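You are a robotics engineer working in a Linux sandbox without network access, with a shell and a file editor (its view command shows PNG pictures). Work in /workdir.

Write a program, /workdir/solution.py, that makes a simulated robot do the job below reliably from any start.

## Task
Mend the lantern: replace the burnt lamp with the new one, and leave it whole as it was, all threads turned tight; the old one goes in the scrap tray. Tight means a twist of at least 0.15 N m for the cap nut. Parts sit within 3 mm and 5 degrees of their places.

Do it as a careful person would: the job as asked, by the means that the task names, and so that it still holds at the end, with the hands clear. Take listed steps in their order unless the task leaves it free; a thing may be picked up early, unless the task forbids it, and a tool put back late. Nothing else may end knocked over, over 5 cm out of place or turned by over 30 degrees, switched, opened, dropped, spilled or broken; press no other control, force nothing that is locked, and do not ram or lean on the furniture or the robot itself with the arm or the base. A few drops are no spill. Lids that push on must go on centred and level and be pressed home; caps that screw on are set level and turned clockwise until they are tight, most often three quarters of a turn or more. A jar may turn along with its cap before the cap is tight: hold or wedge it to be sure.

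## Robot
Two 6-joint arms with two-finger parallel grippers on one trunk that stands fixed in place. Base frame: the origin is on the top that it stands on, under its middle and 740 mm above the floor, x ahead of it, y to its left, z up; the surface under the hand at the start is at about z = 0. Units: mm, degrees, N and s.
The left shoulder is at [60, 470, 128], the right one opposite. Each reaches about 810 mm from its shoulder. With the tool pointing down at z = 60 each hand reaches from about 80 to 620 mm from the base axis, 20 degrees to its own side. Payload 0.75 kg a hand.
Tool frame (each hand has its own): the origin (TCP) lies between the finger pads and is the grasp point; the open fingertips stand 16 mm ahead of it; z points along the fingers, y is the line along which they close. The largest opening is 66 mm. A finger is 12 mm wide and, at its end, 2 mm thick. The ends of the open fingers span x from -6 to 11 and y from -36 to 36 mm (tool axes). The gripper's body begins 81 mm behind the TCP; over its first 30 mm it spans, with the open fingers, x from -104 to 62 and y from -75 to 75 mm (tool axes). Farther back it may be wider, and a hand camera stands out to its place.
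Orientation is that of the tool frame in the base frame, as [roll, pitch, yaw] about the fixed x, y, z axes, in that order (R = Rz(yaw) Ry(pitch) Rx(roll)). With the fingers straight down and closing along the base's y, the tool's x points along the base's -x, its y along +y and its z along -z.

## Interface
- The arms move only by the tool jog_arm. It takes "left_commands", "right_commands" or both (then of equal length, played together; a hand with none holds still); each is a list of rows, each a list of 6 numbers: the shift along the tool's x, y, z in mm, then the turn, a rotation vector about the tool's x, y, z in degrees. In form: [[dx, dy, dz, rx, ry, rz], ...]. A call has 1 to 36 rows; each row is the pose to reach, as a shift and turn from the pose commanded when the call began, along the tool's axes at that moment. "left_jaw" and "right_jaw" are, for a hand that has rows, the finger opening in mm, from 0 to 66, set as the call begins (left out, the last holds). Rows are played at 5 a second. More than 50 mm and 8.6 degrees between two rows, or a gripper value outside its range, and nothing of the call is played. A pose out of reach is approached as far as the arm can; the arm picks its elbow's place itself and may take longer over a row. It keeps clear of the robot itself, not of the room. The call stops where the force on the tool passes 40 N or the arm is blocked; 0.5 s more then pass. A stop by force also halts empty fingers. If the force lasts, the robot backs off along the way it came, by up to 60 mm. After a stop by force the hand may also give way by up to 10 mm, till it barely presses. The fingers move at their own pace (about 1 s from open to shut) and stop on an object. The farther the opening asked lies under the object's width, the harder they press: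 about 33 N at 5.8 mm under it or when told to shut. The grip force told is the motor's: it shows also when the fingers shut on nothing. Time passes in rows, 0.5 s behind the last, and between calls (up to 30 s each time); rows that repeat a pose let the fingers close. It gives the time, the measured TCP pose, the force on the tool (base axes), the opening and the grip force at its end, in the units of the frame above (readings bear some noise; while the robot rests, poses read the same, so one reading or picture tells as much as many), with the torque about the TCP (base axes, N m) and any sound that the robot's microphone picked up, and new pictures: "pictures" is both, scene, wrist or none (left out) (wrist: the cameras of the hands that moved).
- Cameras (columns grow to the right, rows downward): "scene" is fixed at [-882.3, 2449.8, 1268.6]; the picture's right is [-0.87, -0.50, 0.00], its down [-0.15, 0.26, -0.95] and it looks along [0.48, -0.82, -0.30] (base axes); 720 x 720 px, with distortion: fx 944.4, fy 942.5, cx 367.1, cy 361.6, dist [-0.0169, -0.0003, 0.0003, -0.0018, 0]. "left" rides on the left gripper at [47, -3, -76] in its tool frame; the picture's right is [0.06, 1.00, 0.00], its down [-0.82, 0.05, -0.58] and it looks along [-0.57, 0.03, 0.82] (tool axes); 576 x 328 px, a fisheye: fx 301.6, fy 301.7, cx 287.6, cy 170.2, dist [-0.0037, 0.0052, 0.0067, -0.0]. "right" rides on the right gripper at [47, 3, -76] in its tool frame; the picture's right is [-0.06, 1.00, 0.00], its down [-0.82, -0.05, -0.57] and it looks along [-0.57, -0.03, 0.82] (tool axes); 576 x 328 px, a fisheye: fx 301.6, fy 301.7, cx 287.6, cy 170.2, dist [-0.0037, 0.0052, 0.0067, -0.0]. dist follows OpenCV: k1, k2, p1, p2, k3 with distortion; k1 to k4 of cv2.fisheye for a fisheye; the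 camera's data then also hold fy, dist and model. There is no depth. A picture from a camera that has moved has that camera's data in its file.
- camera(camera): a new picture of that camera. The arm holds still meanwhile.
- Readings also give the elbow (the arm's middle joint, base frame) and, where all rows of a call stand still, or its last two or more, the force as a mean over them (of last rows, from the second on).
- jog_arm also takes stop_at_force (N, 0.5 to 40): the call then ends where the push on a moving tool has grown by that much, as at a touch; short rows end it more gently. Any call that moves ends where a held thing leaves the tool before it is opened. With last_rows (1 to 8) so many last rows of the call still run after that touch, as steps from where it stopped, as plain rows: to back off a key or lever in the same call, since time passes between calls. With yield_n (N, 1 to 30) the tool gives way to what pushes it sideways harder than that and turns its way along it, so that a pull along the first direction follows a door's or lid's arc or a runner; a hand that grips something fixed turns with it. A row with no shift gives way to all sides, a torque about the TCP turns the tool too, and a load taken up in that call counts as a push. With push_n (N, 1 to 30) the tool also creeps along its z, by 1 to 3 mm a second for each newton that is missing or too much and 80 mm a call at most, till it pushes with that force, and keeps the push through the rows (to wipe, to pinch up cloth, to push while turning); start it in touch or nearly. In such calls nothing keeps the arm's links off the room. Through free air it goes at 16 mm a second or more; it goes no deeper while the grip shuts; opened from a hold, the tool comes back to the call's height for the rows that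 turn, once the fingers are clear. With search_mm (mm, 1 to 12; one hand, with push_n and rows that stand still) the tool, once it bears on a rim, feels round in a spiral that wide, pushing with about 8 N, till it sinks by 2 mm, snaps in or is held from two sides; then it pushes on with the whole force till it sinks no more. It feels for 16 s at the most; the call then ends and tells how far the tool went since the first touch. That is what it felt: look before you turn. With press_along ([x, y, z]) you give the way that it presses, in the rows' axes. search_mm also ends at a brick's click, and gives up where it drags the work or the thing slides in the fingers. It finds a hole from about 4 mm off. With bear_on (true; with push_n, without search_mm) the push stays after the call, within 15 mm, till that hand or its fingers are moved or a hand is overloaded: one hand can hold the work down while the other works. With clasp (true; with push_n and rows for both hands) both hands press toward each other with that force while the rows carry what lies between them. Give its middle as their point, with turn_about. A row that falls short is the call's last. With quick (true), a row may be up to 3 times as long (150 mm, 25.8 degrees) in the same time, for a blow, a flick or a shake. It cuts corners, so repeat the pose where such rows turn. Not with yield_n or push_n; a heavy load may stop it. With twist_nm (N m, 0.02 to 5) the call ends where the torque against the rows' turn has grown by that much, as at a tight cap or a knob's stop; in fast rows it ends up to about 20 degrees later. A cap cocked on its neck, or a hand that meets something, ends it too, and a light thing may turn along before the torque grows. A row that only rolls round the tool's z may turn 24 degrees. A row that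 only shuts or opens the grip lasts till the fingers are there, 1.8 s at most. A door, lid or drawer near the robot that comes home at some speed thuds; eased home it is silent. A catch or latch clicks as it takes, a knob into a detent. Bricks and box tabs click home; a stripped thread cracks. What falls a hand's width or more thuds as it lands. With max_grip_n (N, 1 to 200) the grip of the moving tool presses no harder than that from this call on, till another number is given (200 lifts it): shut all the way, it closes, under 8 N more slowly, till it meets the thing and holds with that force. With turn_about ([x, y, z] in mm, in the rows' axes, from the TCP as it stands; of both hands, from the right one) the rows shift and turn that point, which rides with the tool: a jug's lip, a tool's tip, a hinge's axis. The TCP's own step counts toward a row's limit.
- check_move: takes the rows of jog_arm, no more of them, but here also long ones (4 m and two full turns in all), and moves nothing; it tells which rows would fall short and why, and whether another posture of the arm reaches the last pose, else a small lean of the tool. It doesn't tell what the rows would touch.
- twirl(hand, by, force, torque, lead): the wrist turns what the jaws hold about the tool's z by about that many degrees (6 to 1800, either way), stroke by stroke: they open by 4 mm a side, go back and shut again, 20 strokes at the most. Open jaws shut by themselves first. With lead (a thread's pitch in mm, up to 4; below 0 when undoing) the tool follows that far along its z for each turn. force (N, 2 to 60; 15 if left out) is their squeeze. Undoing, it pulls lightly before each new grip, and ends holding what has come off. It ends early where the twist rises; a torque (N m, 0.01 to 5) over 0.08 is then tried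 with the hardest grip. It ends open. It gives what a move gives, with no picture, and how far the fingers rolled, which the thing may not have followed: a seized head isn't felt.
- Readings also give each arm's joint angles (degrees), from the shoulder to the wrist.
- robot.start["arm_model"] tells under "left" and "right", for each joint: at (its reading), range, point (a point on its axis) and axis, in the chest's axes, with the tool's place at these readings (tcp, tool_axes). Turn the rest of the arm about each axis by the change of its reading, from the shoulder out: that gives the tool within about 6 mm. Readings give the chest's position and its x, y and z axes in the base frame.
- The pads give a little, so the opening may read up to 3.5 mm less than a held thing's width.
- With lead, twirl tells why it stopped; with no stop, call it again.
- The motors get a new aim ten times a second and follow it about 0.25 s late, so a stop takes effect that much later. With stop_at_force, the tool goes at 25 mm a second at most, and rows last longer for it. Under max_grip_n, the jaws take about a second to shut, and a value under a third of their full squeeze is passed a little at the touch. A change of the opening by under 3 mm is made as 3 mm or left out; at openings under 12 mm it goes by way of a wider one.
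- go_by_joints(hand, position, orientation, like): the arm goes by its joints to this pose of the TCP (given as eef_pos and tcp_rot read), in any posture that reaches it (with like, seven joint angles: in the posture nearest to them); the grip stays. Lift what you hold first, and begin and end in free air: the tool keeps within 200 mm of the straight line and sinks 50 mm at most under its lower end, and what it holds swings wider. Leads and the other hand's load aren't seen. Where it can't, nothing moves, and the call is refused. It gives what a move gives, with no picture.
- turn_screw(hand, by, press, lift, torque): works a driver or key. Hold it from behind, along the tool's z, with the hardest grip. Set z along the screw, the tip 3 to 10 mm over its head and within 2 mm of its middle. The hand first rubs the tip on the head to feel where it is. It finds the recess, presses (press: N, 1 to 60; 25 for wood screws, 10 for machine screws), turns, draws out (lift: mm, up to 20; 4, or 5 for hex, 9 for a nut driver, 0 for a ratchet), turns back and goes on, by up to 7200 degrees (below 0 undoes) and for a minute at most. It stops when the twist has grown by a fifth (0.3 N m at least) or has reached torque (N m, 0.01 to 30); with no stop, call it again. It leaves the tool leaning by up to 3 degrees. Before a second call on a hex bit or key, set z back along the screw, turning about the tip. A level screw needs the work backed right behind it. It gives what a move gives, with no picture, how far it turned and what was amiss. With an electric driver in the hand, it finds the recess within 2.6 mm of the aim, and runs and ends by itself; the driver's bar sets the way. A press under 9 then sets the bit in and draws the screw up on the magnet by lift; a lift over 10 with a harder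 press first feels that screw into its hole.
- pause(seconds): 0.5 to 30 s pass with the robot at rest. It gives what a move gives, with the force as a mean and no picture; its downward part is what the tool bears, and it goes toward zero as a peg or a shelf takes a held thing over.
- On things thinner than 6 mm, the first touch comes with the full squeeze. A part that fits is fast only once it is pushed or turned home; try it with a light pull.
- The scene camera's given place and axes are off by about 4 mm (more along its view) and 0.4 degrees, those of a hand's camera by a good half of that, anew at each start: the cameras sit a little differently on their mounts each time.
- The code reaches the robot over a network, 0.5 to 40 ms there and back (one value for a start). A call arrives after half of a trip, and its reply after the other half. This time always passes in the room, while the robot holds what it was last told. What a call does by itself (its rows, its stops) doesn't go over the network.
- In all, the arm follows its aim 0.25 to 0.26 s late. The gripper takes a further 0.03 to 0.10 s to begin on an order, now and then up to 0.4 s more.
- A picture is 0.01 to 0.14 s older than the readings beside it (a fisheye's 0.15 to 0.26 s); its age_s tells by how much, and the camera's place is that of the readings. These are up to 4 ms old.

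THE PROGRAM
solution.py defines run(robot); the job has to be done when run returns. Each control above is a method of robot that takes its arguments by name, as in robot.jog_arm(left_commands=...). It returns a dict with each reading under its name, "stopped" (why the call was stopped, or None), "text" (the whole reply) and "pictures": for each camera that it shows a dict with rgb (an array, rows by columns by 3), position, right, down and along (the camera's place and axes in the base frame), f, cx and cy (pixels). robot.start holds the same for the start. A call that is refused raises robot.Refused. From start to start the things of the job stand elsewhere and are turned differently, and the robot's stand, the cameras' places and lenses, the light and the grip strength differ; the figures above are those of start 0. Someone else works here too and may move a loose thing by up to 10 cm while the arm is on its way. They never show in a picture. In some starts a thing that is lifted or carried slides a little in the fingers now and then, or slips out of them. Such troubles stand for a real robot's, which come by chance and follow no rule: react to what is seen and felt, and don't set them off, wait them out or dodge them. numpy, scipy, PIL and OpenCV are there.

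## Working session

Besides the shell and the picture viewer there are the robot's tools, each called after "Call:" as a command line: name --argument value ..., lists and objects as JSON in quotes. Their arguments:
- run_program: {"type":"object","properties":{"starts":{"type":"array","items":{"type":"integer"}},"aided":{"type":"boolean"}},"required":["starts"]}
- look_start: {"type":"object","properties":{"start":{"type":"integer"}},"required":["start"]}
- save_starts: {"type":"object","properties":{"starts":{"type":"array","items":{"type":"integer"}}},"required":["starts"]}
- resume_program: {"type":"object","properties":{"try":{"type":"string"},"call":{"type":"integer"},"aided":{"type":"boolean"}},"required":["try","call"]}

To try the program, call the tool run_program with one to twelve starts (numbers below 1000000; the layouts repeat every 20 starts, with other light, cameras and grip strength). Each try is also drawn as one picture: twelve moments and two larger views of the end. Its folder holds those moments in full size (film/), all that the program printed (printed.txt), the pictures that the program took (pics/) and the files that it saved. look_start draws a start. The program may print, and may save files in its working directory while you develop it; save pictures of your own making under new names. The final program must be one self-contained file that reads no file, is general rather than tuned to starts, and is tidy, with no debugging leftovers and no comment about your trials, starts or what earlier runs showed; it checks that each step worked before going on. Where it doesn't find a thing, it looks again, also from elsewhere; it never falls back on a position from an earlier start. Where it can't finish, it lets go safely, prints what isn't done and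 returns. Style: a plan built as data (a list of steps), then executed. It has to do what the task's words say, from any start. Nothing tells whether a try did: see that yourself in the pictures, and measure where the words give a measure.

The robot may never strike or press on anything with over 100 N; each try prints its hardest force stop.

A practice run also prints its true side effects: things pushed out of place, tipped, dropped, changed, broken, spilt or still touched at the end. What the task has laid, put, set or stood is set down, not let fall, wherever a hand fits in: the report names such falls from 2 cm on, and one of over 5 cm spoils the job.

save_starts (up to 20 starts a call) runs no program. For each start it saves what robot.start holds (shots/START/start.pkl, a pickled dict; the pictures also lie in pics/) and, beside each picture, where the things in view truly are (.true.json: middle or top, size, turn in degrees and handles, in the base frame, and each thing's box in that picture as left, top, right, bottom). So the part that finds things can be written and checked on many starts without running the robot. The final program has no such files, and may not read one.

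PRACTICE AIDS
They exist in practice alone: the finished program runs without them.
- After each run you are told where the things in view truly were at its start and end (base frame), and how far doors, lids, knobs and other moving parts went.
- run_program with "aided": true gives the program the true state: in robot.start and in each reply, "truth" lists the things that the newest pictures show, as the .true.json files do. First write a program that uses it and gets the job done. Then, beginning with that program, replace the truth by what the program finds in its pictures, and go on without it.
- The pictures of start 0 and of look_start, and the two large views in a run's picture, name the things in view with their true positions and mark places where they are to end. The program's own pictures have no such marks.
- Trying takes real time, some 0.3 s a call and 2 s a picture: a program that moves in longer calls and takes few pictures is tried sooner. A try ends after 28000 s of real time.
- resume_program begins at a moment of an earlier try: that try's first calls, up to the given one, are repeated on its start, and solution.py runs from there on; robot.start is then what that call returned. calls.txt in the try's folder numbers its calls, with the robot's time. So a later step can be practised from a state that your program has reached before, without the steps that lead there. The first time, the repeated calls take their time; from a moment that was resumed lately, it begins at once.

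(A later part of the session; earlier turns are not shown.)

```bash
cd /workdir && ls dev runs && wc -l dev/*.py && cat dev/mk.sh
```

```text
dev:
ba.py
e1.py
e2.py
e3.py
e4.py
e5.py
g1.py
g2.py
g3.py
g4.py
kin.py
lib0.py
mk.sh
mont.py
off.py
p1_geom.py
p2_view.py
p3_arm.py
p4_eye.py
x_act.py
x_dbg.py
x_model.py

runs:
002_start4
003_start2
003_start3
003_start4
004_start4
005_start2
005_start4
006_start4
   75 dev/ba.py
   16 dev/e1.py
   20 dev/e2.py
   24 dev/e3.py
    9 dev/e4.py
   15 dev/e5.py
   34 dev/g1.py
   18 dev/g2.py
   41 dev/g3.py
   42 dev/g4.py
   27 dev/kin.py
   36 dev/lib0.py
   14 dev/mont.py
   18 dev/off.py
  184 dev/p1_geom.py
  138 dev/p2_view.py
  245 dev/p3_arm.py
   70 dev/p4_eye.py
   21 dev/x_act.py
   44 dev/x_dbg.py
   23 dev/x_model.py
 1114 total
cd /workdir; cat dev/p1_geom.py dev/p2_view.py dev/p3_arm.py dev/p4_eye.py dev/x_model.py dev/x_dbg.py "$@" > solution.py
```

```bash
cd /workdir && cat dev/p1_geom.py dev/p2_view.py
```

```text
"""Mend the lantern: take it apart, change the lamp and build it up again."""
import cv2
import numpy as np
from scipy.spatial import ConvexHull
from scipy.spatial.transform import Rotation

# ---------------------------------------------------------------- poses (4 x 4; mm, degrees)

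UP = np.array([0.0, 0.0, 1.0])


def pose(shift=(0, 0, 0), turn=(0, 0, 0)):
    matrix = np.eye(4)
    matrix[:3, :3] = cv2.Rodrigues(np.radians(np.asarray(turn, float)))[0]
    matrix[:3, 3] = shift
    return matrix


def turn_of(matrix):
    return Rotation.from_matrix(matrix[:3, :3]).as_rotvec(degrees=True)


def inverse(matrix):
    result = np.eye(4)
    result[:3, :3] = matrix[:3, :3].T
    result[:3, 3] = -matrix[:3, :3].T @ matrix[:3, 3]
    return result


def step_between(first, second):
    """Shift and turn, in the axes of the first pose, that lead to the second."""
    step = inverse(first) @ second
    return np.r_[step[:3, 3], turn_of(step)]


def stepped(matrix, step):
    return matrix @ pose(step[:3], step[3:])


def carry(matrix, points):
    return np.asarray(points, float) @ matrix[:3, :3].T + matrix[:3, 3]


def upright(x=0.0, y=0.0, z=0.0, yaw=0.0):
    return pose((x, y, z), (0, 0, yaw))


def raised(matrix, height):
    return upright(z=height) @ matrix


def yaw_of(matrix):
    return np.degrees(np.arctan2(matrix[1, 0] - matrix[0, 1], matrix[0, 0] + matrix[1, 1]))


def tilt_of(matrix):
    return np.degrees(np.arccos(np.clip(matrix[2, 2], -1, 1)))


def wrapped(angle, period=360.0):
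    return (angle + period / 2) % period - period / 2


def length(vectors):
    return np.linalg.norm(vectors, axis=-1)


def unit(vectors):
    return vectors / np.maximum(length(vectors), 1e-12)[..., None]


# ---------------------------------------------------------------- shapes


class Turned:
    """A shape round an upright axis; its profile lists (radius, height)."""

    def __init__(self, paint, profile, at=(0, 0), soft=()):
        self.paint, self.profile = paint, np.array(profile, float)
        self.centre = np.array([*at, 0.0])
        points, tangents = [np.zeros((0, 3))], [np.zeros((0, 3))]
        for index, (radius, height) in enumerate(self.profile):
            if radius > 0 and index not in soft:
                count = 24 if radius < 5.3 else 48 if radius < 17.3 else 96 if radius < 41 else 192
                angle = np.arange(count) * 2 * np.pi / count
                x, y = radius * np.cos(angle), radius * np.sin(angle)
                points.append(np.c_[x, y, np.full(count, height)] + self.centre)
                tangents.append(np.c_[-y, x, np.zeros(count)] * 2 * np.pi / count)
        self.points, self.tangents = np.vstack(points), np.vstack(tangents)

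    def edges(self, eye):
        """Points on the creases and on the outline, each with the step to its neighbour."""
        eye = eye - self.centre
        distance, bearing = max(np.hypot(*eye[:2]), 1e-6), np.arctan2(eye[1], eye[0])
        points, tangents = [self.points], [self.tangents]
        for (r0, z0), (r1, z1) in zip(self.profile, self.profile[1:]):
            if abs(z1 - z0) < max(2.6, 0.7 * abs(r1 - r0)):
                continue
            cosine = (r0 + (r1 - r0) * (eye[2] - z0) / (z1 - z0)) / distance
            count = 6 if abs(z1 - z0) < 23.3 else 24
            for side in (-1, 1):
                angle = bearing + side * np.arccos(np.clip(cosine, -1, 1))
                out = np.array([np.cos(angle), np.sin(angle), 0])
                step = ((r1 - r0) * out + (z1 - z0) * UP) / count
                start = self.centre + r0 * out + z0 * UP
                points.append(start + np.outer(np.arange(count) + 0.5, step))
                tangents.append(np.tile(step * (abs(cosine) < 1), (count, 1)))
        return np.vstack(points), np.vstack(tangents)

    def hit(self, eye, rays):
        """How far each ray runs till it meets the shape, and the face that it meets."""
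        eye = eye - self.centre
        (r0, z0), (r1, z1) = self.profile[:-1].T, self.profile[1:].T
        dr, dz = r1 - r0, z1 - z0
        flat = (rays[:, :2] ** 2).sum(1)[:, None]
        mixed, rise = (rays[:, :2] @ eye[:2])[:, None], rays[:, 2:]
        offset = r0 * dz + dr * (eye[2] - z0)
        a = flat * dz ** 2 - (dr * rise) ** 2
        b = mixed * dz ** 2 - offset * dr * rise
        c = eye[:2] @ eye[:2] * dz ** 2 - offset ** 2
        nearest = np.full(a.shape, np.inf)
        with np.errstate(invalid="ignore", divide="ignore"):
            root = np.sqrt(np.where(np.abs(dz) < 0.01, 0, b * b - a * c))
            for run in ((-b - root) / a, (-b + root) / a):
                radius = np.sqrt(flat * run ** 2 + 2 * mixed * run + eye[:2] @ eye[:2]) - r0
                height = eye[2] + rise * run - z0
                share = (radius * dr + height * dz) / (dr ** 2 + dz ** 2)
                on_face = np.abs(radius * dz - height * dr) < 0.05 * np.hypot(dr, dz)
                good = on_face & (share >= 0) & (share <= 1) & (run > 0) & (run < nearest)
                nearest[good] = run[good]
        return nearest.min(1), nearest.argmin(1)


class Block:
    """A box with its sides along the axes."""

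    def __init__(self, paint, xs, ys, zs, spacing=3.0):
        self.paint = paint
        self.low, self.high = np.sort(np.array([xs, ys, zs], float), 1).T
        points, tangents = [], []
        for axis, size in enumerate(self.high - self.low):
            count = max(1, int(size / spacing + 0.37))
            step = np.eye(3)[axis] * size / count
            for sides in ((0, 0), (0, 1), (1, 0), (1, 1)):
                start = np.where(np.insert(sides, axis, 0), self.high, self.low)
                points.append(start + np.outer(np.arange(count) + 0.5, step))
                tangents.append(np.tile(step, (count, 1)))
        self.points, self.tangents = np.vstack(points), np.vstack(tangents)

    def edges(self, eye):
        return self.points, self.tangents

    def hit(self, eye, rays):
        with np.errstate(invalid="ignore", divide="ignore"):
            first, second = (self.low - eye) / rays, (self.high - eye) / rays
        enter, leave = np.minimum(first, second), np.maximum(first, second).min(1)
        run = enter.max(1)
        return np.where((run < leave) & (run > 0), run, np.inf), enter.argmax(1)


class Body:
    """A rigid thing: its shapes and the pose where it is believed to be."""

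    def __init__(self, name, shapes, place=None):
        self.name, self.shapes, self.place = name, shapes, place

    def edges(self, eye):
        found = [shape.edges(carry(inverse(self.place), eye)) for shape in self.shapes]
        return np.vstack([f[0] for f in found]), np.vstack([f[1] for f in found])


def cast(bodies, eye, rays):
    """For each ray: its run to the first surface, that surface's paint, face and body."""
    nearest = np.full(len(rays), np.inf)
    paint, face, owner = (np.full(len(rays), -1) for _ in range(3))
    for number, body in enumerate(bodies):
        local_eye, local_rays = carry(inverse(body.place), eye), rays @ body.place[:3, :3]
        for index, shape in enumerate(body.shapes):
            run, which = shape.hit(local_eye, local_rays)
            closer = run < nearest
            nearest[closer], paint[closer], owner[closer] = run[closer], shape.paint, number
            face[closer] = (number * 100 + index) * 100 + which[closer]
    return nearest, paint, face, owner


# ---------------------------------------------------------------- pictures

GREY, WOOD, GREEN, BRASS, RED, WHITE, STEEL, DARK = range(8)
FINGER_HULL = np.array([(-1.5, 0, 16.4), (8.3, 0, 16.4), (8.3, 2.2, 16.4), (-29, 7, -60), (-29, 30, -60),
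                        (17, 21, -28), (17, 55, -45), (10, 55, -75), (10, 7, -75)])
FINGER_LINES = np.array([[(-1.5, -0.07, 16.35), (-14.4, 3.45, -20)], [(-1.5, -0.07, 16.35), (8.26, -0.07, 16.35)],
                         [(8.26, 2.2, 16.35), (15.7, 17.4, -20)]])


def ramp(value, zero, one):
    return np.clip((value - zero) / (one - zero), 0, 1)


def sample(image, pixels):
    pixels = pixels.astype(np.float32)
    return cv2.remap(image, pixels[..., 0], pixels[..., 1], cv2.INTER_LINEAR)


class View:
    """A picture of a hand's camera, with the pose that it is believed to be taken from."""

    def __init__(self, picture, place):
        self.place = place
        self.focal = np.array([picture["f"], picture["fy"]])
        self.middle = np.array([picture["cx"], picture["cy"]])
        self.lens = np.r_[np.asarray(picture["dist"], float)[::-1], 1.0]
        self.rgb = picture["rgb"].astype(np.float32)
        self.free = np.zeros(self.rgb.shape[:2], np.float32)
        self.free[3:-3, 3:-3] = 1
        self.paints = self.sort_colours()

    def sort_colours(self):
        """How well each pixel suits each paint; the last layer suits anything."""
        smooth = cv2.GaussianBlur(self.rgb, (0, 0), 0.8)
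        logs, bright = np.log(smooth + 6), smooth.mean(2)
        red, blue = logs[..., 0] - logs[..., 1], logs[..., 2] - logs[..., 1]
        plain = (np.hypot(red, blue) < 0.2) & (bright > 80) & (bright < 240)
        if plain.sum() > 2000:
            red, blue = red - np.median(red[plain]), blue - np.median(blue[plain])
        neutral = ramp(np.hypot(red, blue), 0.24, 0.12)
        layers = {
            GREY: neutral * ramp(bright, 45, 75),
            WOOD: ramp(red, 0.03, 0.1) * ramp(blue, -0.12, -0.22) * ramp(red, 0.7, 0.5),
            GREEN: ramp(red, -0.08, -0.22) * ramp(blue, -0.62, -0.42),
            BRASS: ramp(blue + np.maximum(1.6 * red, -0.3 * red), -0.25, -0.45),
            RED: ramp(red + 0.5 * blue, 0.3, 0.55),
            WHITE: ramp(np.hypot(red, blue + 0.05), 0.4, 0.2) * ramp(bright, 70, 110),
            STEEL: ramp(np.hypot(red, blue), 0.45, 0.25),
            DARK: ramp(np.hypot(red, blue), 0.4, 0.25) * ramp(bright, 100, 70),
        }
        return np.stack([layers[paint] for paint in sorted(layers)] + [np.ones_like(bright)])

    def lens_pixels(self, points):
        radius = np.maximum(length(points[..., :2]), 1e-9)
        angle = np.arctan2(radius, points[..., 2])
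        bent = angle * np.polyval(self.lens, np.minimum(angle, 1.3) ** 2)
        return points[..., :2] * (bent / radius)[..., None] * self.focal + self.middle

    def pixels(self, points):
        return self.lens_pixels(carry(inverse(self.place), points))

    def rays(self, pixels):
        flat = (np.asarray(pixels, float) - self.middle) / self.focal
        angle = bent = length(flat)
        for _ in range(5):
            angle = bent / np.polyval(self.lens, angle ** 2)
        local = np.concatenate([unit(flat) * np.sin(angle)[..., None], np.cos(angle)[..., None]], -1)
        return local @ self.place[:3, :3].T

    def on_level(self, pixels, height):
        """Where the rays of these pixels meet a level plane."""
        rays, eye = self.rays(pixels), self.place[:3, 3]
        return eye + rays * (height - eye[2]) / np.minimum(rays[..., 2:], -1e-3)

    def shows(self, pixels):
        return sample(self.free, np.atleast_2d(pixels)[None])[0] > 0.99

    def hide_fingers(self, mount, opening, margin):
        """Leave out the pixels that the fingers cover."""
        hidden = np.zeros(self.free.shape, np.uint8)
        shares = np.linspace(0, 1, 9)[:, None, None]
        for side in (-1, 1):
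            corners = carry(inverse(mount), (FINGER + (0, opening / 2, 0)) * (1, side, 1))
            for facet in corners[ConvexHull(corners).simplices]:
                rim = (facet * (1 - shares) + np.roll(facet, -1, 0) * shares).transpose(1, 0, 2)
                cv2.fillPoly(hidden, [self.lens_pixels(rim.reshape(-1, 3)).astype(np.int32)], 1)
        self.free *= 1 - cv2.dilate(hidden, np.ones((2 * margin + 1,) * 2, np.uint8))

    def outline(self, body, bodies):
        """The body's edge points that are in sight, with the paint on either side of each."""
        eye = self.place[:3, 3]
        points, tangents = body.edges(eye)
        pixels = self.pixels(carry(body.place, points))
        along = (self.pixels(carry(body.place, points + 0.01 * tangents)) - pixels) * 100
        keep = self.shows(pixels) & (length(along) > 0.3)
        points, pixels, along = points[keep], pixels[keep], along[keep]
        normals = unit(along)[:, ::-1] * (1, -1)
        beside = pixels + np.array([-0.05, 0.05, -2.2, 2.2])[:, None, None] * normals
        run, paint, face, _ = (v.reshape(4, -1) for v in cast(bodies, eye, self.rays(beside).reshape(-1, 3)))
        distance = length(carry(body.place, points) - eye)
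        own = (np.abs(run[:2] - distance).min(0) < 3.0) & (face[0] != face[1])
        alone = np.where(paint[0] != paint[1], (paint[:2] == paint[2:]).all(0), (face[:2] == face[2:]).all(0))
        keep = own & alone
        return points[keep], normals[keep], paint[:2, keep], np.minimum(length(along[keep]) / 4, 1)

    def match(self, points, normals, paints, reach):
        """For each point, the pixel on its normal where the picture has a suitable edge."""
        pixels = self.pixels(points)
        steps = np.arange(-reach - 3.0, reach + 3.1, 0.5)
        line = pixels[:, None] + steps[:, None] * normals[:, None]
        aside = normals[:, None, ::-1] * (1, -1)
        colours = sum(sample(self.rgb, line + k * aside) for k in (-1.5, -0.5, 0.5, 1.5)) / 4
        slope = length(colours[:, 8:-4] + colours[:, 7:-5] - colours[:, 5:-7] - colours[:, 4:-8]) / 3
        columns = np.clip(np.rint(line[..., 0]).astype(int), 0, self.free.shape[1] - 1)
        rows = np.clip(np.rint(line[..., 1]).astype(int), 0, self.free.shape[0] - 1)
        before, after = (self.paints[side[:, None], rows, columns] * self.free[rows, columns] for side in paints)
        suits = np.maximum(before[:, 1:-11], before[:, 3:-9]) * np.maximum(after[:, 11:-1], after[:, 9:-3])
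        steps = steps[6:-6]
        peaks = np.zeros(slope.shape, bool)
        peaks[:, 1:-1] = (slope[:, 1:-1] >= slope[:, :-2]) & (slope[:, 1:-1] > slope[:, 2:])
        quality = peaks * suits * ramp(slope, 3, 12)
        best = (quality * np.sqrt(slope) * np.exp(-0.5 * (steps / reach) ** 2)).argmax(1)
        best, index = np.clip(best, 1, len(steps) - 2), np.arange(len(pixels))
        left, peak, right = (slope[index, best + k] for k in (-1, 0, 1))
        shift = steps[best] + 0.25 * np.clip((right - left) / np.maximum(2 * peak - left - right, 1e-6), -1, 1)
        return pixels + shift[:, None] * normals, quality[index, best]

    def misfit(self, body, points, normals, found):
        """Pixel errors, and their slopes against a step of the camera and one of the body."""
        relative = inverse(self.place) @ body.place
        seen = carry(relative, points)
        pixels = self.lens_pixels(seen)
        slope = ((self.lens_pixels(seen + 0.01 * np.eye(3)[:, None]) - pixels) * normals).sum(2).T * 100
        own = slope @ relative[:3, :3]
        return (((found - pixels) * normals).sum(1), -np.c_[slope, np.radians(np.cross(seen, slope))],
                np.c_[own, np.radians(np.cross(points, own))])
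```

```bash
cd /workdir && cat dev/p3_arm.py dev/p4_eye.py
```

```text
# ---------------------------------------------------------------- the arm

JOINTS = [0, 1, 3, 4, 5, 6]
STIFFNESS = np.radians([40.0, 112.0, 115.0, 12.0, 43.0, 8.0])  # N m per degree
FRICTION_LAG = np.array([0.19, 0.68, 0.42, 0.18, 0.2, 0.15])  # degrees by which a moving joint trails
STATION, OFFSETS, MOUNT, FLEX = slice(0, 6), slice(6, 12), slice(12, 18), slice(18, 21)
ERROR_MEAN = np.r_[np.zeros(18), 0.0, -0.18, 0.0]
ERROR_SPREAD = np.r_[30, 30, 2, 0.5, 0.5, 10, 0.1, 1.5, 1.5, 5, 2, 1.5, 2.0, 2.0, 3.0, 0.18, 0.18, 0.2,
                     0.04, 0.08, 0.08]
VIEW_NOISE = np.array([0.2, 0.2, 0.2, 0.06, 0.06, 0.06])


class Trouble(Exception):
    """A step did not work."""


def adjoint(matrix):
    """Maps a small step at a pose to the same step at that pose times the matrix."""
    back = matrix[:3, :3].T
    result = np.kron(np.eye(2), back)
    result[:3, 3:] = back @ np.radians(np.cross(np.eye(3), matrix[:3, 3])).T
    return result


class Arm:
    """One arm. Poses are true ones in the board's frame: its errors are learnt from its pictures."""

    def __init__(self, robot, side):
        self.robot, self.side = robot, side
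        model = robot.start["arm_model"][side]
        chest = np.array(robot.start["chest position"])
        self.home = np.array(model["at"])[JOINTS]
        self.limits = np.array(model["range"])[JOINTS]
        self.pivots = np.array(model["point"])[JOINTS] + chest
        self.axes = unit(np.array(model["axis"])[JOINTS])
        self.home_pose = self.pose_in(robot.start)
        picture = robot.start["pictures"][side]
        camera = pose(picture["position"], turn_of(np.c_[picture["right"], picture["down"], picture["along"]]))
        self.given_mount = inverse(self.home_pose) @ camera
        self.foot = upright(*self.pivots[0, :2])
        self.given_station = self.foot
        self.errors, self.doubt = ERROR_MEAN.copy(), np.diag(ERROR_SPREAD ** 2)
        self.sightings, self.mount_sightings = [], []
        self.reply, self.joints, self.command = robot.start, self.home, self.home

    # -- kinematics

    def pose_in(self, reply):
        turn = Rotation.from_euler("xyz", reply[self.side + "_tcp_rot"], degrees=True)
        return pose(reply[self.side + "_eef_pos"], turn.as_rotvec(degrees=True))

    def chain(self, joints):
        """The tool's pose, its step for a degree of each joint, and the joints' axes and pivots."""
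        link, axes, pivots = np.eye(4), np.empty((6, 3)), np.empty((6, 3))
        for index, angle in enumerate(joints - self.home):
            axes[index], pivots[index] = link[:3, :3] @ self.axes[index], carry(link, self.pivots[index])
            turn = pose(turn=self.axes[index] * angle)
            turn[:3, 3] = self.pivots[index] - turn[:3, :3] @ self.pivots[index]
            link = link @ turn
        tool = link @ self.home_pose
        slopes = np.c_[np.radians(np.cross(axes, tool[:3, 3] - pivots)) @ tool[:3, :3], axes @ tool[:3, :3]].T
        return tool, slopes, axes, pivots

    def own_load(self, joints):
        """Rough torques of the links' weight on the three joints that bend under it."""
        tool, _, axes, pivots = self.chain(joints)
        ends = np.vstack([pivots[[1, 2, 4]], tool[:3, 3]])
        middles = (ends[:-1] + ends[1:]) / 2
        load = np.zeros((6, 3))
        for k, joint in enumerate((1, 2, 4)):
            load[joint, k] = np.cross(middles[k:] - ends[k], -0.0087 * UP).sum(0) @ axes[joint]
        return load

    def true_chain(self, joints, load=None):
        load = self.own_load(joints) if load is None else load
        tool, slopes, _, _ = self.chain(joints + self.errors[OFFSETS] + load @ self.errors[FLEX])
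        return self.base @ tool, slopes

    @property
    def base(self):
        return stepped(self.given_station, self.errors[STATION]) @ inverse(self.foot)

    @property
    def mount(self):
        return stepped(self.given_mount, self.errors[MOUNT])

    @property
    def tool(self):
        return self.true_chain(self.joints)[0]

    @property
    def opening(self):
        return self.reply[self.side + "_grip_width"]

    def solve(self, target, joints, chain=None):
        """Joint readings near the given ones that reach the target, or None."""
        for _ in range(40):
            tool, slopes = (chain or self.true_chain)(joints)[:2]
            change = np.linalg.solve(slopes.T @ slopes + 1e-6 * np.eye(6), slopes.T @ step_between(tool, target))
            joints = joints + change * min(1, 20 / max(np.abs(change).max(), 1e-9))
            if np.abs(change).max() < 0.003:
                return joints
        return None

    # -- learning the errors

    def camera_model(self, joints, load):
        tool, slopes = self.true_chain(joints, load)
        camera = tool @ self.mount
        by_joints = adjoint(self.mount) @ slopes
        by_station = adjoint(inverse(self.base @ self.foot) @ camera)
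        return camera, np.c_[by_station, by_joints, np.eye(6), by_joints @ load]

    def camera_belief(self):
        camera, slopes = self.camera_model(self.joints, self.own_load(self.joints))
        return camera, slopes @ self.doubt @ slopes.T + np.diag(VIEW_NOISE ** 2)

    def learn(self, camera, weight, pull):
        """Add what a picture tells of the camera's pose (a quadratic round that pose) and fit anew."""
        soften = np.linalg.inv(np.eye(6) + weight * VIEW_NOISE ** 2)
        self.sightings.append((self.joints, self.own_load(self.joints), camera, soften @ weight, soften @ pull))
        self.refit()

    def refit(self):
        for _ in range(3 if len(self.sightings) < 10 else 1):
            total = np.diag(ERROR_SPREAD ** -2.0)
            push = total @ (ERROR_MEAN - self.errors)
            for joints, load, camera, weight, pull in self.sightings:
                expected, slopes = self.camera_model(joints, load)
                force = pull + weight @ step_between(expected, camera)
                trust = 1 / (1 + force @ np.linalg.solve(weight + 0.01 * np.eye(6), force) / 40)
                trust = trust if len(self.sightings) > 7 else 1
                total += trust * slopes.T @ weight @ slopes
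                push += trust * slopes.T @ force
            for mount, weight in self.mount_sightings:
                total[MOUNT, MOUNT] += weight
                push[MOUNT] += weight @ step_between(self.mount, mount)
            self.doubt = np.linalg.inv(total)
            self.errors = self.errors + self.doubt @ push

    # -- moving

    def take(self, reply):
        self.reply = reply
        rough = np.array(reply[self.side + "_joint angles"])[JOINTS]
        fine = self.solve(self.pose_in(reply), rough, self.chain)
        self.joints = rough if fine is None or np.abs(fine - rough).max() > 1 else fine
        return reply

    def felt_lag(self):
        """How far each joint's command lies ahead of it, reckoned from the motors' torque."""
        _, _, axes, pivots = self.chain(self.joints)
        force = self.reply.get(self.side + "_mean force", self.reply[self.side + "_contact_force"])
        torques = np.r_[np.cross(axes[:3], pivots[4] - pivots[:3]) @ force / 1000,
                        axes[3:] @ self.reply[self.side + "_torque"]]
        return -torques / STIFFNESS

    def play(self, commands, jaw=None, **options):
        """Send a row for each set of joint commands."""
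        for first in range(0, len(commands), 36):
            batch = commands[first:first + 36]
            origin = self.chain(self.command)[0]
            arguments = {self.side + "_commands": [step_between(origin, self.chain(c)[0]).tolist() for c in batch]}
            if jaw is not None:
                arguments[self.side + "_jaw"] = float(jaw)
            reply = self.take(self.robot.jog_arm(**arguments, **options))
            self.command = batch[-1]
            if reply["stopped"] or "out of reach" in reply["text"]:
                self.command = self.joints + self.felt_lag()
                break
        return reply

    def in_free_air(self):
        """With nothing touched, no command can lie farther off than friction allows."""
        lag = self.command - self.joints
        lag = lag + np.array([0, 0.25, 0.25, 0, 0.25, 0]) * (self.felt_lag() - lag)
        self.command = self.joints + np.clip(lag, -1.2 * FRICTION_LAG, 1.2 * FRICTION_LAG)

    def route(self, targets, pace):
        """Joint readings along straight lines through the targets, eased at both ends of each."""
        joints, path = self.joints, []
        for target in targets:
            start = self.true_chain(joints)[0]
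            lean = Rotation.align_vectors([target[:3, 2]], [start[:3, 2]])[0].as_rotvec(degrees=True)
            shift = target[:3, 3] - start[:3, 3]
            unrolled = pose(target[:3, 3], lean) @ pose(turn=turn_of(start))
            end = self.solve(unrolled, joints)
            if end is None:
                raise Trouble("a place is out of the arm's reach")
            sense = np.sign(self.axes[5] @ self.home_pose[:3, 2])
            roll = sense * (wrapped(end[5] + sense * step_between(unrolled, target)[5]) - end[5])
            count = int(np.ceil(1.3 * max(length(shift) / pace, (length(lean) + abs(roll)) / 7.0, 0.1)))
            for share in np.arange(1, count + 1) / count:
                share -= 0.3 * np.sin(2 * np.pi * share) / (2 * np.pi)
                between = pose(start[:3, 3] + share * shift, share * lean) @ pose(turn=turn_of(start))
                joints = self.solve(between @ upright(yaw=share * roll), joints)
                if joints is None or np.any(joints < self.limits[:, 0]) or np.any(joints > self.limits[:, 1]):
                    raise Trouble("a way is out of the arm's reach")
                path.append(joints)
        return path

    def led(self, path):
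        """Commands that run ahead of the path by each joint's lag."""
        moves = np.diff([self.joints] + path, axis=0)
        return [joints + FRICTION_LAG * np.clip(move / 0.08, -1, 1) for joints, move in zip(path, moves)]

    def travel(self, *targets, pace=35.0, **options):
        path = self.route(targets, pace)
        commands = self.led(path)
        reply = self.play(commands + [commands[-1], path[-1]], **options)
        self.in_free_air()
        return reply

    def settle(self, target, across=0.3, along=1.2, tries=8):
        """Close in on a pose in free air. The big joints stick, so the wrist takes the last bit."""
        weights = np.array([1, 1, 1, 0.7, 0.7, 1])
        for _ in range(tries):
            tool, slopes = self.true_chain(self.joints)
            error = step_between(tool, target)
            if length(error[:2]) < across and abs(error[2]) < along and length(error[3:]) < 0.5 + across:
                break
            change = np.linalg.solve(slopes, error)
            used = np.abs(change) >= np.array([0.12, 0.25, 0.1 * along, 0, 0, 0])
            for _ in range(2):
                change[:] = 0
                change[used] = np.linalg.lstsq(slopes[:, used] * weights[:, None], error * weights, rcond=None)[0]
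                used[2] |= abs((error - slopes @ change)[2]) > 0.7 * along
            goal = self.joints + change
            push = goal + FRICTION_LAG * np.clip(change / 0.03, -1, 1)
            self.play([push, push, push, goal])
            self.in_free_air()

    def grip(self, jaw, **options):
        self.play([self.command] * 3, jaw=jaw, **options)
        return self.opening

    def picture(self):
        return self.robot.camera(camera=self.side)["pictures"][self.side]


def pointing_down(x, y, z, yaw=0.0):
    """The tool's pose with the fingers down; at yaw 0 its camera looks along x."""
    return upright(x, y, z, yaw) @ pose(turn=(0, 180, 0))


def fit(view, scene, used, beliefs, reaches):
    """Shift the camera and the doubtful bodies till the used bodies' edges lie on the picture's.

    beliefs maps the view (first) and each doubtful body to its expected pose and covariance.
    Returns each body's (share of outline found, amount in sight), and the picture's weight and pull on the camera.
    """
    movers = list(beliefs)
    size = 6 * len(movers)
    prior = np.zeros((size, size))
    for k, mover in enumerate(movers):
        prior[6 * k:6 * k + 6, 6 * k:6 * k + 6] = np.linalg.inv(beliefs[mover][1])
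    scores = {}
    for reach in reaches:
        outlines = {body: view.outline(body, scene) for body in used}
        outlines = {body: outline for body, outline in outlines.items() if len(outline[0])}
        scale, scores = max(0.5, reach / 5), {body: (0.0, 0.0) for body in used}
        for turn in range(6):
            if turn % 3 == 0:
                matches = {body: view.match(carry(body.place, points), normals, paints, reach)
                           for body, (points, normals, paints, _) in outlines.items()}
            weight, pull = np.zeros((size, size)), np.zeros(size)
            for body, (points, normals, paints, density) in outlines.items():
                found, quality = matches[body]
                errors, by_camera, by_body = view.misfit(body, points, normals, found)
                slopes = np.hstack([by_camera if m is view else by_body * (m is body) for m in movers])
                clear = paints[0] != paints[1]
                trust = density * quality * np.where(clear, 1, 0.5 * (reach <= 6)) / (4 * scale ** 2 + 4 * errors ** 2)
                weight += slopes.T @ (slopes * trust[:, None])
                pull += slopes.T @ (trust * errors)
                amount = density[clear].sum()
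                scores[body] = ((density * quality)[clear & (np.abs(errors) < 1.3)].sum() / max(amount, 1), amount)
            back = prior @ np.concatenate([step_between(m.place, beliefs[m][0]) for m in movers])
            change = np.linalg.solve(weight + prior, pull + back)
            for k, mover in enumerate(movers):
                mover.place = stepped(mover.place, change[6 * k:6 * k + 6])
    pull, back = pull - weight @ change, back - prior @ change
    shared = weight[:6, 6:] @ np.linalg.inv((weight + prior)[6:, 6:])
    return scores, weight[:6, :6] - shared @ weight[6:, :6], pull[:6] - shared @ (pull + back)[6:]


def spread(across, height, tilt, yaw):
    return np.diag(np.array([across, across, height, tilt, tilt, yaw], float) ** 2)


def sight_fingers(arm, picture):
    """Learn where the camera sits on the hand from the outline of the empty fingers."""
    view, given = View(picture, arm.mount), arm.given_mount
    shares = np.linspace(0.15, 0.85, 11)[:, None]
    lines = np.vstack([(FINGER_LINES + (0, arm.opening / 2, 0)) * (1, side, 1) for side in (-1, 1)])
    points = np.vstack([a + shares * (b - a) for a, b in lines])
    ahead = points + 0.1 * np.repeat(unit(lines[:, 1] - lines[:, 0]), len(shares), 0)
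    inside = np.sign(points) * (0, arm.opening / 2 + 8, 0) + (0, 0, -12)
    hand, prior = Body("hand", [], np.eye(4)), np.diag(ERROR_SPREAD[MOUNT] ** -2.0)
    for reach in (22, 16, 10, 5, 3, 3):
        pixels = view.pixels(points)
        normals = unit(view.pixels(ahead) - pixels)[:, ::-1] * (1, -1)
        normals *= np.sign(((pixels - view.pixels(inside)) * normals).sum(1))[:, None]
        found, quality = view.match(points, normals, np.tile([[DARK], [-1]], len(points)), reach)
        outer, inner = sample(view.rgb, np.array([found + 3 * normals, found - 3 * normals])).mean(2)
        for _ in range(3):
            errors, slopes, _ = view.misfit(hand, points, normals, found)
            trust = quality * ramp(outer - inner, 20, 50) / (max(0.5, reach / 6) ** 2 + errors ** 2)
            weight = slopes.T @ (slopes * trust[:, None])
            pull = slopes.T @ (trust * errors) + prior @ step_between(view.place, given)
            view.place = stepped(view.place, np.linalg.solve(weight + prior, pull))
    if (trust > 2).sum() > 24:
        arm.mount_sightings.append((view.place, weight / 2))
        arm.refit()
```

```bash
cd /workdir && cat dev/x_model.py dev/x_dbg.py dev/x_act.py dev/e5.py
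```

```text
def board_shapes():
    table = Block(WOOD, (-300, 300), (-700, 700), (-10, 13.9), 1e4)
    table.points = table.tangents = np.zeros((0, 3))
    shapes = [table, Block(GREY, (-104.4, 222.7), (-427.7, 427.7), (13.9, 14), 10), Block(WOOD, (-74.8, -35.2), (-144.8, -105.2), (14, 25.6))]
    for side in (-1, 1):
        for span in ((-68.3, -39), (-11.6, 11.6), (39, 68.3)):
            wall = (side * 60.8, side * 68.3)
            shapes += [Block(WOOD, wall, span, (14, 22.2)), Block(WOOD, span, wall, (14, 22.2))]
    return shapes
RODS=[(0,48),(0,-48)]
def ring_shapes():
    return [Turned(GREEN,[(22,28),(22,0),(64.4,0),(57.2,13.4),(27,13.4),(27,28),(22,28)],soft=(0,1,4,5,6))]
def hood_shapes():
    return [Turned(GREEN,[(0,1.4),(70.8,1.4),(63.6,13.5),(29.8,13.5),(12.9,27),(12.9,44.7),(0,50)])]
def nut_shapes():
    return [Turned(BRASS,[(0,0),(6.6,0),(6.6,8.8),(11,8.8),(11,21.6),(10,22.6),(0,22.6)])]
def make_world():
    W=[Body('board',board_shapes(),upright()),
       Body('base',[Block(GREEN,(-58.9,58.9),(-58.9,58.9),(14,31.6)),Turned(GREEN,[(56,30),(56,45),(0,45)],soft=(0,1))],upright()),
       Body('ring1',ring_shapes(),upright(z=45)),Body('ring2',ring_shapes(),upright(z=73)),Body('hood',hood_shapes(),upright(z=101)),
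       Body('nutA',nut_shapes(),upright(0,48,115)),Body('nutB',nut_shapes(),upright(0,-48,115)),
       Body('lamp',[Turned(WHITE,[(11.3,11),(11.3,61.7),(0,61.7)],soft=(0,))],upright(-55,-125,19))]
    return {b.name:b for b in W}
import pickle, traceback, base64, zlib
np.set_printoptions(precision=2, suppress=True, linewidth=250)
LOG=[]; SHOTS=[]; _f=open('dbg.txt','w')
def say(*a): print('#%d'%len(LOG),*a,file=_f,flush=True)
class Spy:
    def __init__(s,r): s._r=r; s.start=r.start; s.Refused=r.Refused; s.truth=r.start.get('truth')
    def __getattr__(s,n):
        def f(**kw):
            res=getattr(s._r,n)(**kw); LOG.append((n,kw,{k:v for k,v in res.items() if k!='pictures'}))
            if res.get('pictures') and res.get('truth'): s.truth=res['truth']
            extra=[l for l in res['text'].split('\n') if not l.startswith(('left_','right_','chest','time_s','left joints allow','right joints allow','taken'))]
            if extra: say('   >>',n,' | '.join(extra))
            return res
        return f
def dump():
    pickle.dump(LOG,open('log.pkl','wb')); pickle.dump(SHOTS,open('shots.pkl','wb'))
def p6(T): return np.r_[T[:3,3],np.degrees(np.arcsin(T[:2,2]))*np.sign(T[2,2]),np.degrees(np.arctan2(-T[0,1],T[1,1]))]
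def state(arm,tag=''):
    r=arm.reply; say(tag,'t',r['time_s'],'tool',p6(arm.tool),'F',r['left_contact_force'],'T',r['left_torque'],'w',r['left_grip_width'],r['left_finger_force'],'lag',arm.command-arm.joints)
def look(arm,W,tag,used=None,free={},reaches=(6,3),learn=True):
    pic=arm.picture()
    if tag=='cal' and len(arm.mount_sightings)<3: sight_fingers(arm,pic)
    cam,cov=arm.camera_belief(); v=View(pic,cam); v.hide_fingers(arm.mount,arm.opening,3)
    used=[W[k] for k in (used or W)]
    sc,w,p=fit(v,list(W.values()),used,{v:(cam,cov),**{W[k]:(W[k].place,c) for k,c in free.items()}},reaches)
    if learn: arm.learn(v.place,w,p)
    say('look',len(SHOTS),tag,step_between(cam,v.place),{b.name:(round(float(a),2),int(n)) for b,(a,n) in sc.items() if n>3},*[(k,p6(W[k].place)) for k in free])
    SHOTS.append(dict(tag=tag,pic=pic,place=v.place,model=arm.camera_belief()[0],mount=arm.mount,opening=arm.opening,joints=arm.joints,truth=arm.robot.truth,call=len(LOG),
        bodies={k:b.place for k,b in W.items()},arm={k:(list(x) if isinstance(x,list) else x) for k,x in vars(arm).items() if k not in('robot','reply')}))
    return v
def start_aided(robot):
    arm=Arm(robot,'left'); right=Arm(robot,'right')
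    right.travel(pointing_down(250,-420,260))
    L=[t['centre'] for t in robot.start['truth'] if t['name']=='lantern hood'][0]
    arm.given_station=upright(-L[0],-L[1])@arm.foot; W=make_world()
    for i,(yaw,x,y,z) in enumerate([(0,-70,0,260),(0,-100,-90,170),(70,-30,-70,200),(0,-90,60,170),(-60,-60,110,150),(-130,80,90,200),(-90,0,90,230)]):
        T=pointing_down(x,y,z,yaw); arm.travel(*([pointing_down(x,y,max(z,200),yaw)] if z<200 else []),T); arm.play([arm.command])
        look(arm,W,'cal',reaches=(30,30,20,12,6,3) if i<1 else (12,6,3))
        if z<200: arm.travel(pointing_down(x,y,200,yaw))
    say(arm.errors); return arm,W
def run(robot):
    try: experiment(Spy(robot))
    except Exception: say(traceback.format_exc()); print(traceback.format_exc()[-600:])
    finally: dump()
def roll_to(arm,angle,pace=23.0,**kw):
    c=arm.command.copy(); n=int(np.ceil(abs(angle-c[5])/pace)) or 1
    return arm.play([np.r_[c[:5],a] for a in np.linspace(c[5],angle,n+1)[1:]],**kw)
def lift_cmd(arm,h):
    return arm.solve(raised(arm.tool,h),arm.joints)-arm.joints
def at(arm,x,y,z):
    T=arm.tool; return pointing_down(x,y,z,np.degrees(np.arctan2(-T[0,1],T[1,1])))
def tr(robot,*names):
    say('   truth',[(t['name'],t['centre'],t['yaw'],t['tilt'])+((t['size'],) if not names else ()) for t in robot.truth if 'centre' in t and (any(n in t['name'] for n in names) if names else not any(n in t['name'] for n in ('leaflet','board','tray','nut','hood','new')))])
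def unscrew(arm,W,robot,name,x,y,z,width,strokes=16,pitch=1.0):
    roll_to(arm,-160)
    for i in range(strokes):
        arm.settle(at(arm,x,y,z+i*pitch*.9),across=0.8)
        arm.grip(0); z0=arm.tool[2,3]
        if i==0:
            for k in range(3): roll_to(arm,arm.command[5]+3); state(arm,'break')
        roll_to(arm,160); z1=arm.tool[2,3]
        c=arm.command.copy(); up=c+lift_cmd(arm,10); arm.play([up,up]); z2=arm.tool[2,3]; say('stroke',i,np.array([z0,z1,z2]),arm.opening,arm.reply['left_contact_force'],p6(arm.tool))
        if z2-z1>3.5: return True
        arm.play([c]); arm.grip(width+9); arm.in_free_air(); roll_to(arm,-160)
    return False
def experiment(robot):
    arm,W=start_aided(robot)
    for name,y,spot in (('nutA',48,(-70,120)),('nutB',-48,(-20,120))):
        arm.travel(pointing_down(0,y,200,-90),pointing_down(0,y,175,-90),jaw=32)
        look(arm,W,'above nut',free={name:spread(1,.3,.1,.01)})
        T=pointing_down(0,y,139,-90); arm.travel(T,pace=8)
        if not unscrew(arm,W,robot,name,0,y,139,22): return
        arm.travel(raised(arm.tool,40),pace=10); arm.travel(pointing_down(*spot,190,-90)); W[name].place=arm.tool@pose((0,0,24),(0,180,0))
        look(arm,W,'lifted',free={name:spread(2,2,4,.01)},reaches=(12,6,3)); say(p6(inverse(arm.tool)@W[name].place)); tr(robot,'nut')
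        arm.travel(pointing_down(*spot,50,-90))
        arm.travel(pointing_down(*spot,34,-90),pace=4); state(arm,'down'); arm.grip(40); state(arm)
        arm.travel(pointing_down(*spot,80,-90)); W[name].place=upright(*spot,14); look(arm,W,'nut down',free={name:spread(3,.3,.1,.01)},reaches=(12,6,3)); tr(robot,'nut')
        arm.travel(pointing_down(*spot,200,-90))
    arm.travel(pointing_down(0,60,190,-90),jaw=66); look(arm,W,'end',free={'hood':spread(1,.3,.1,.01)})
    arm.travel(pointing_down(-50,0,180,0),jaw=66); look(arm,W,'end',free={'hood':spread(1,.3,.1,.01)})
```

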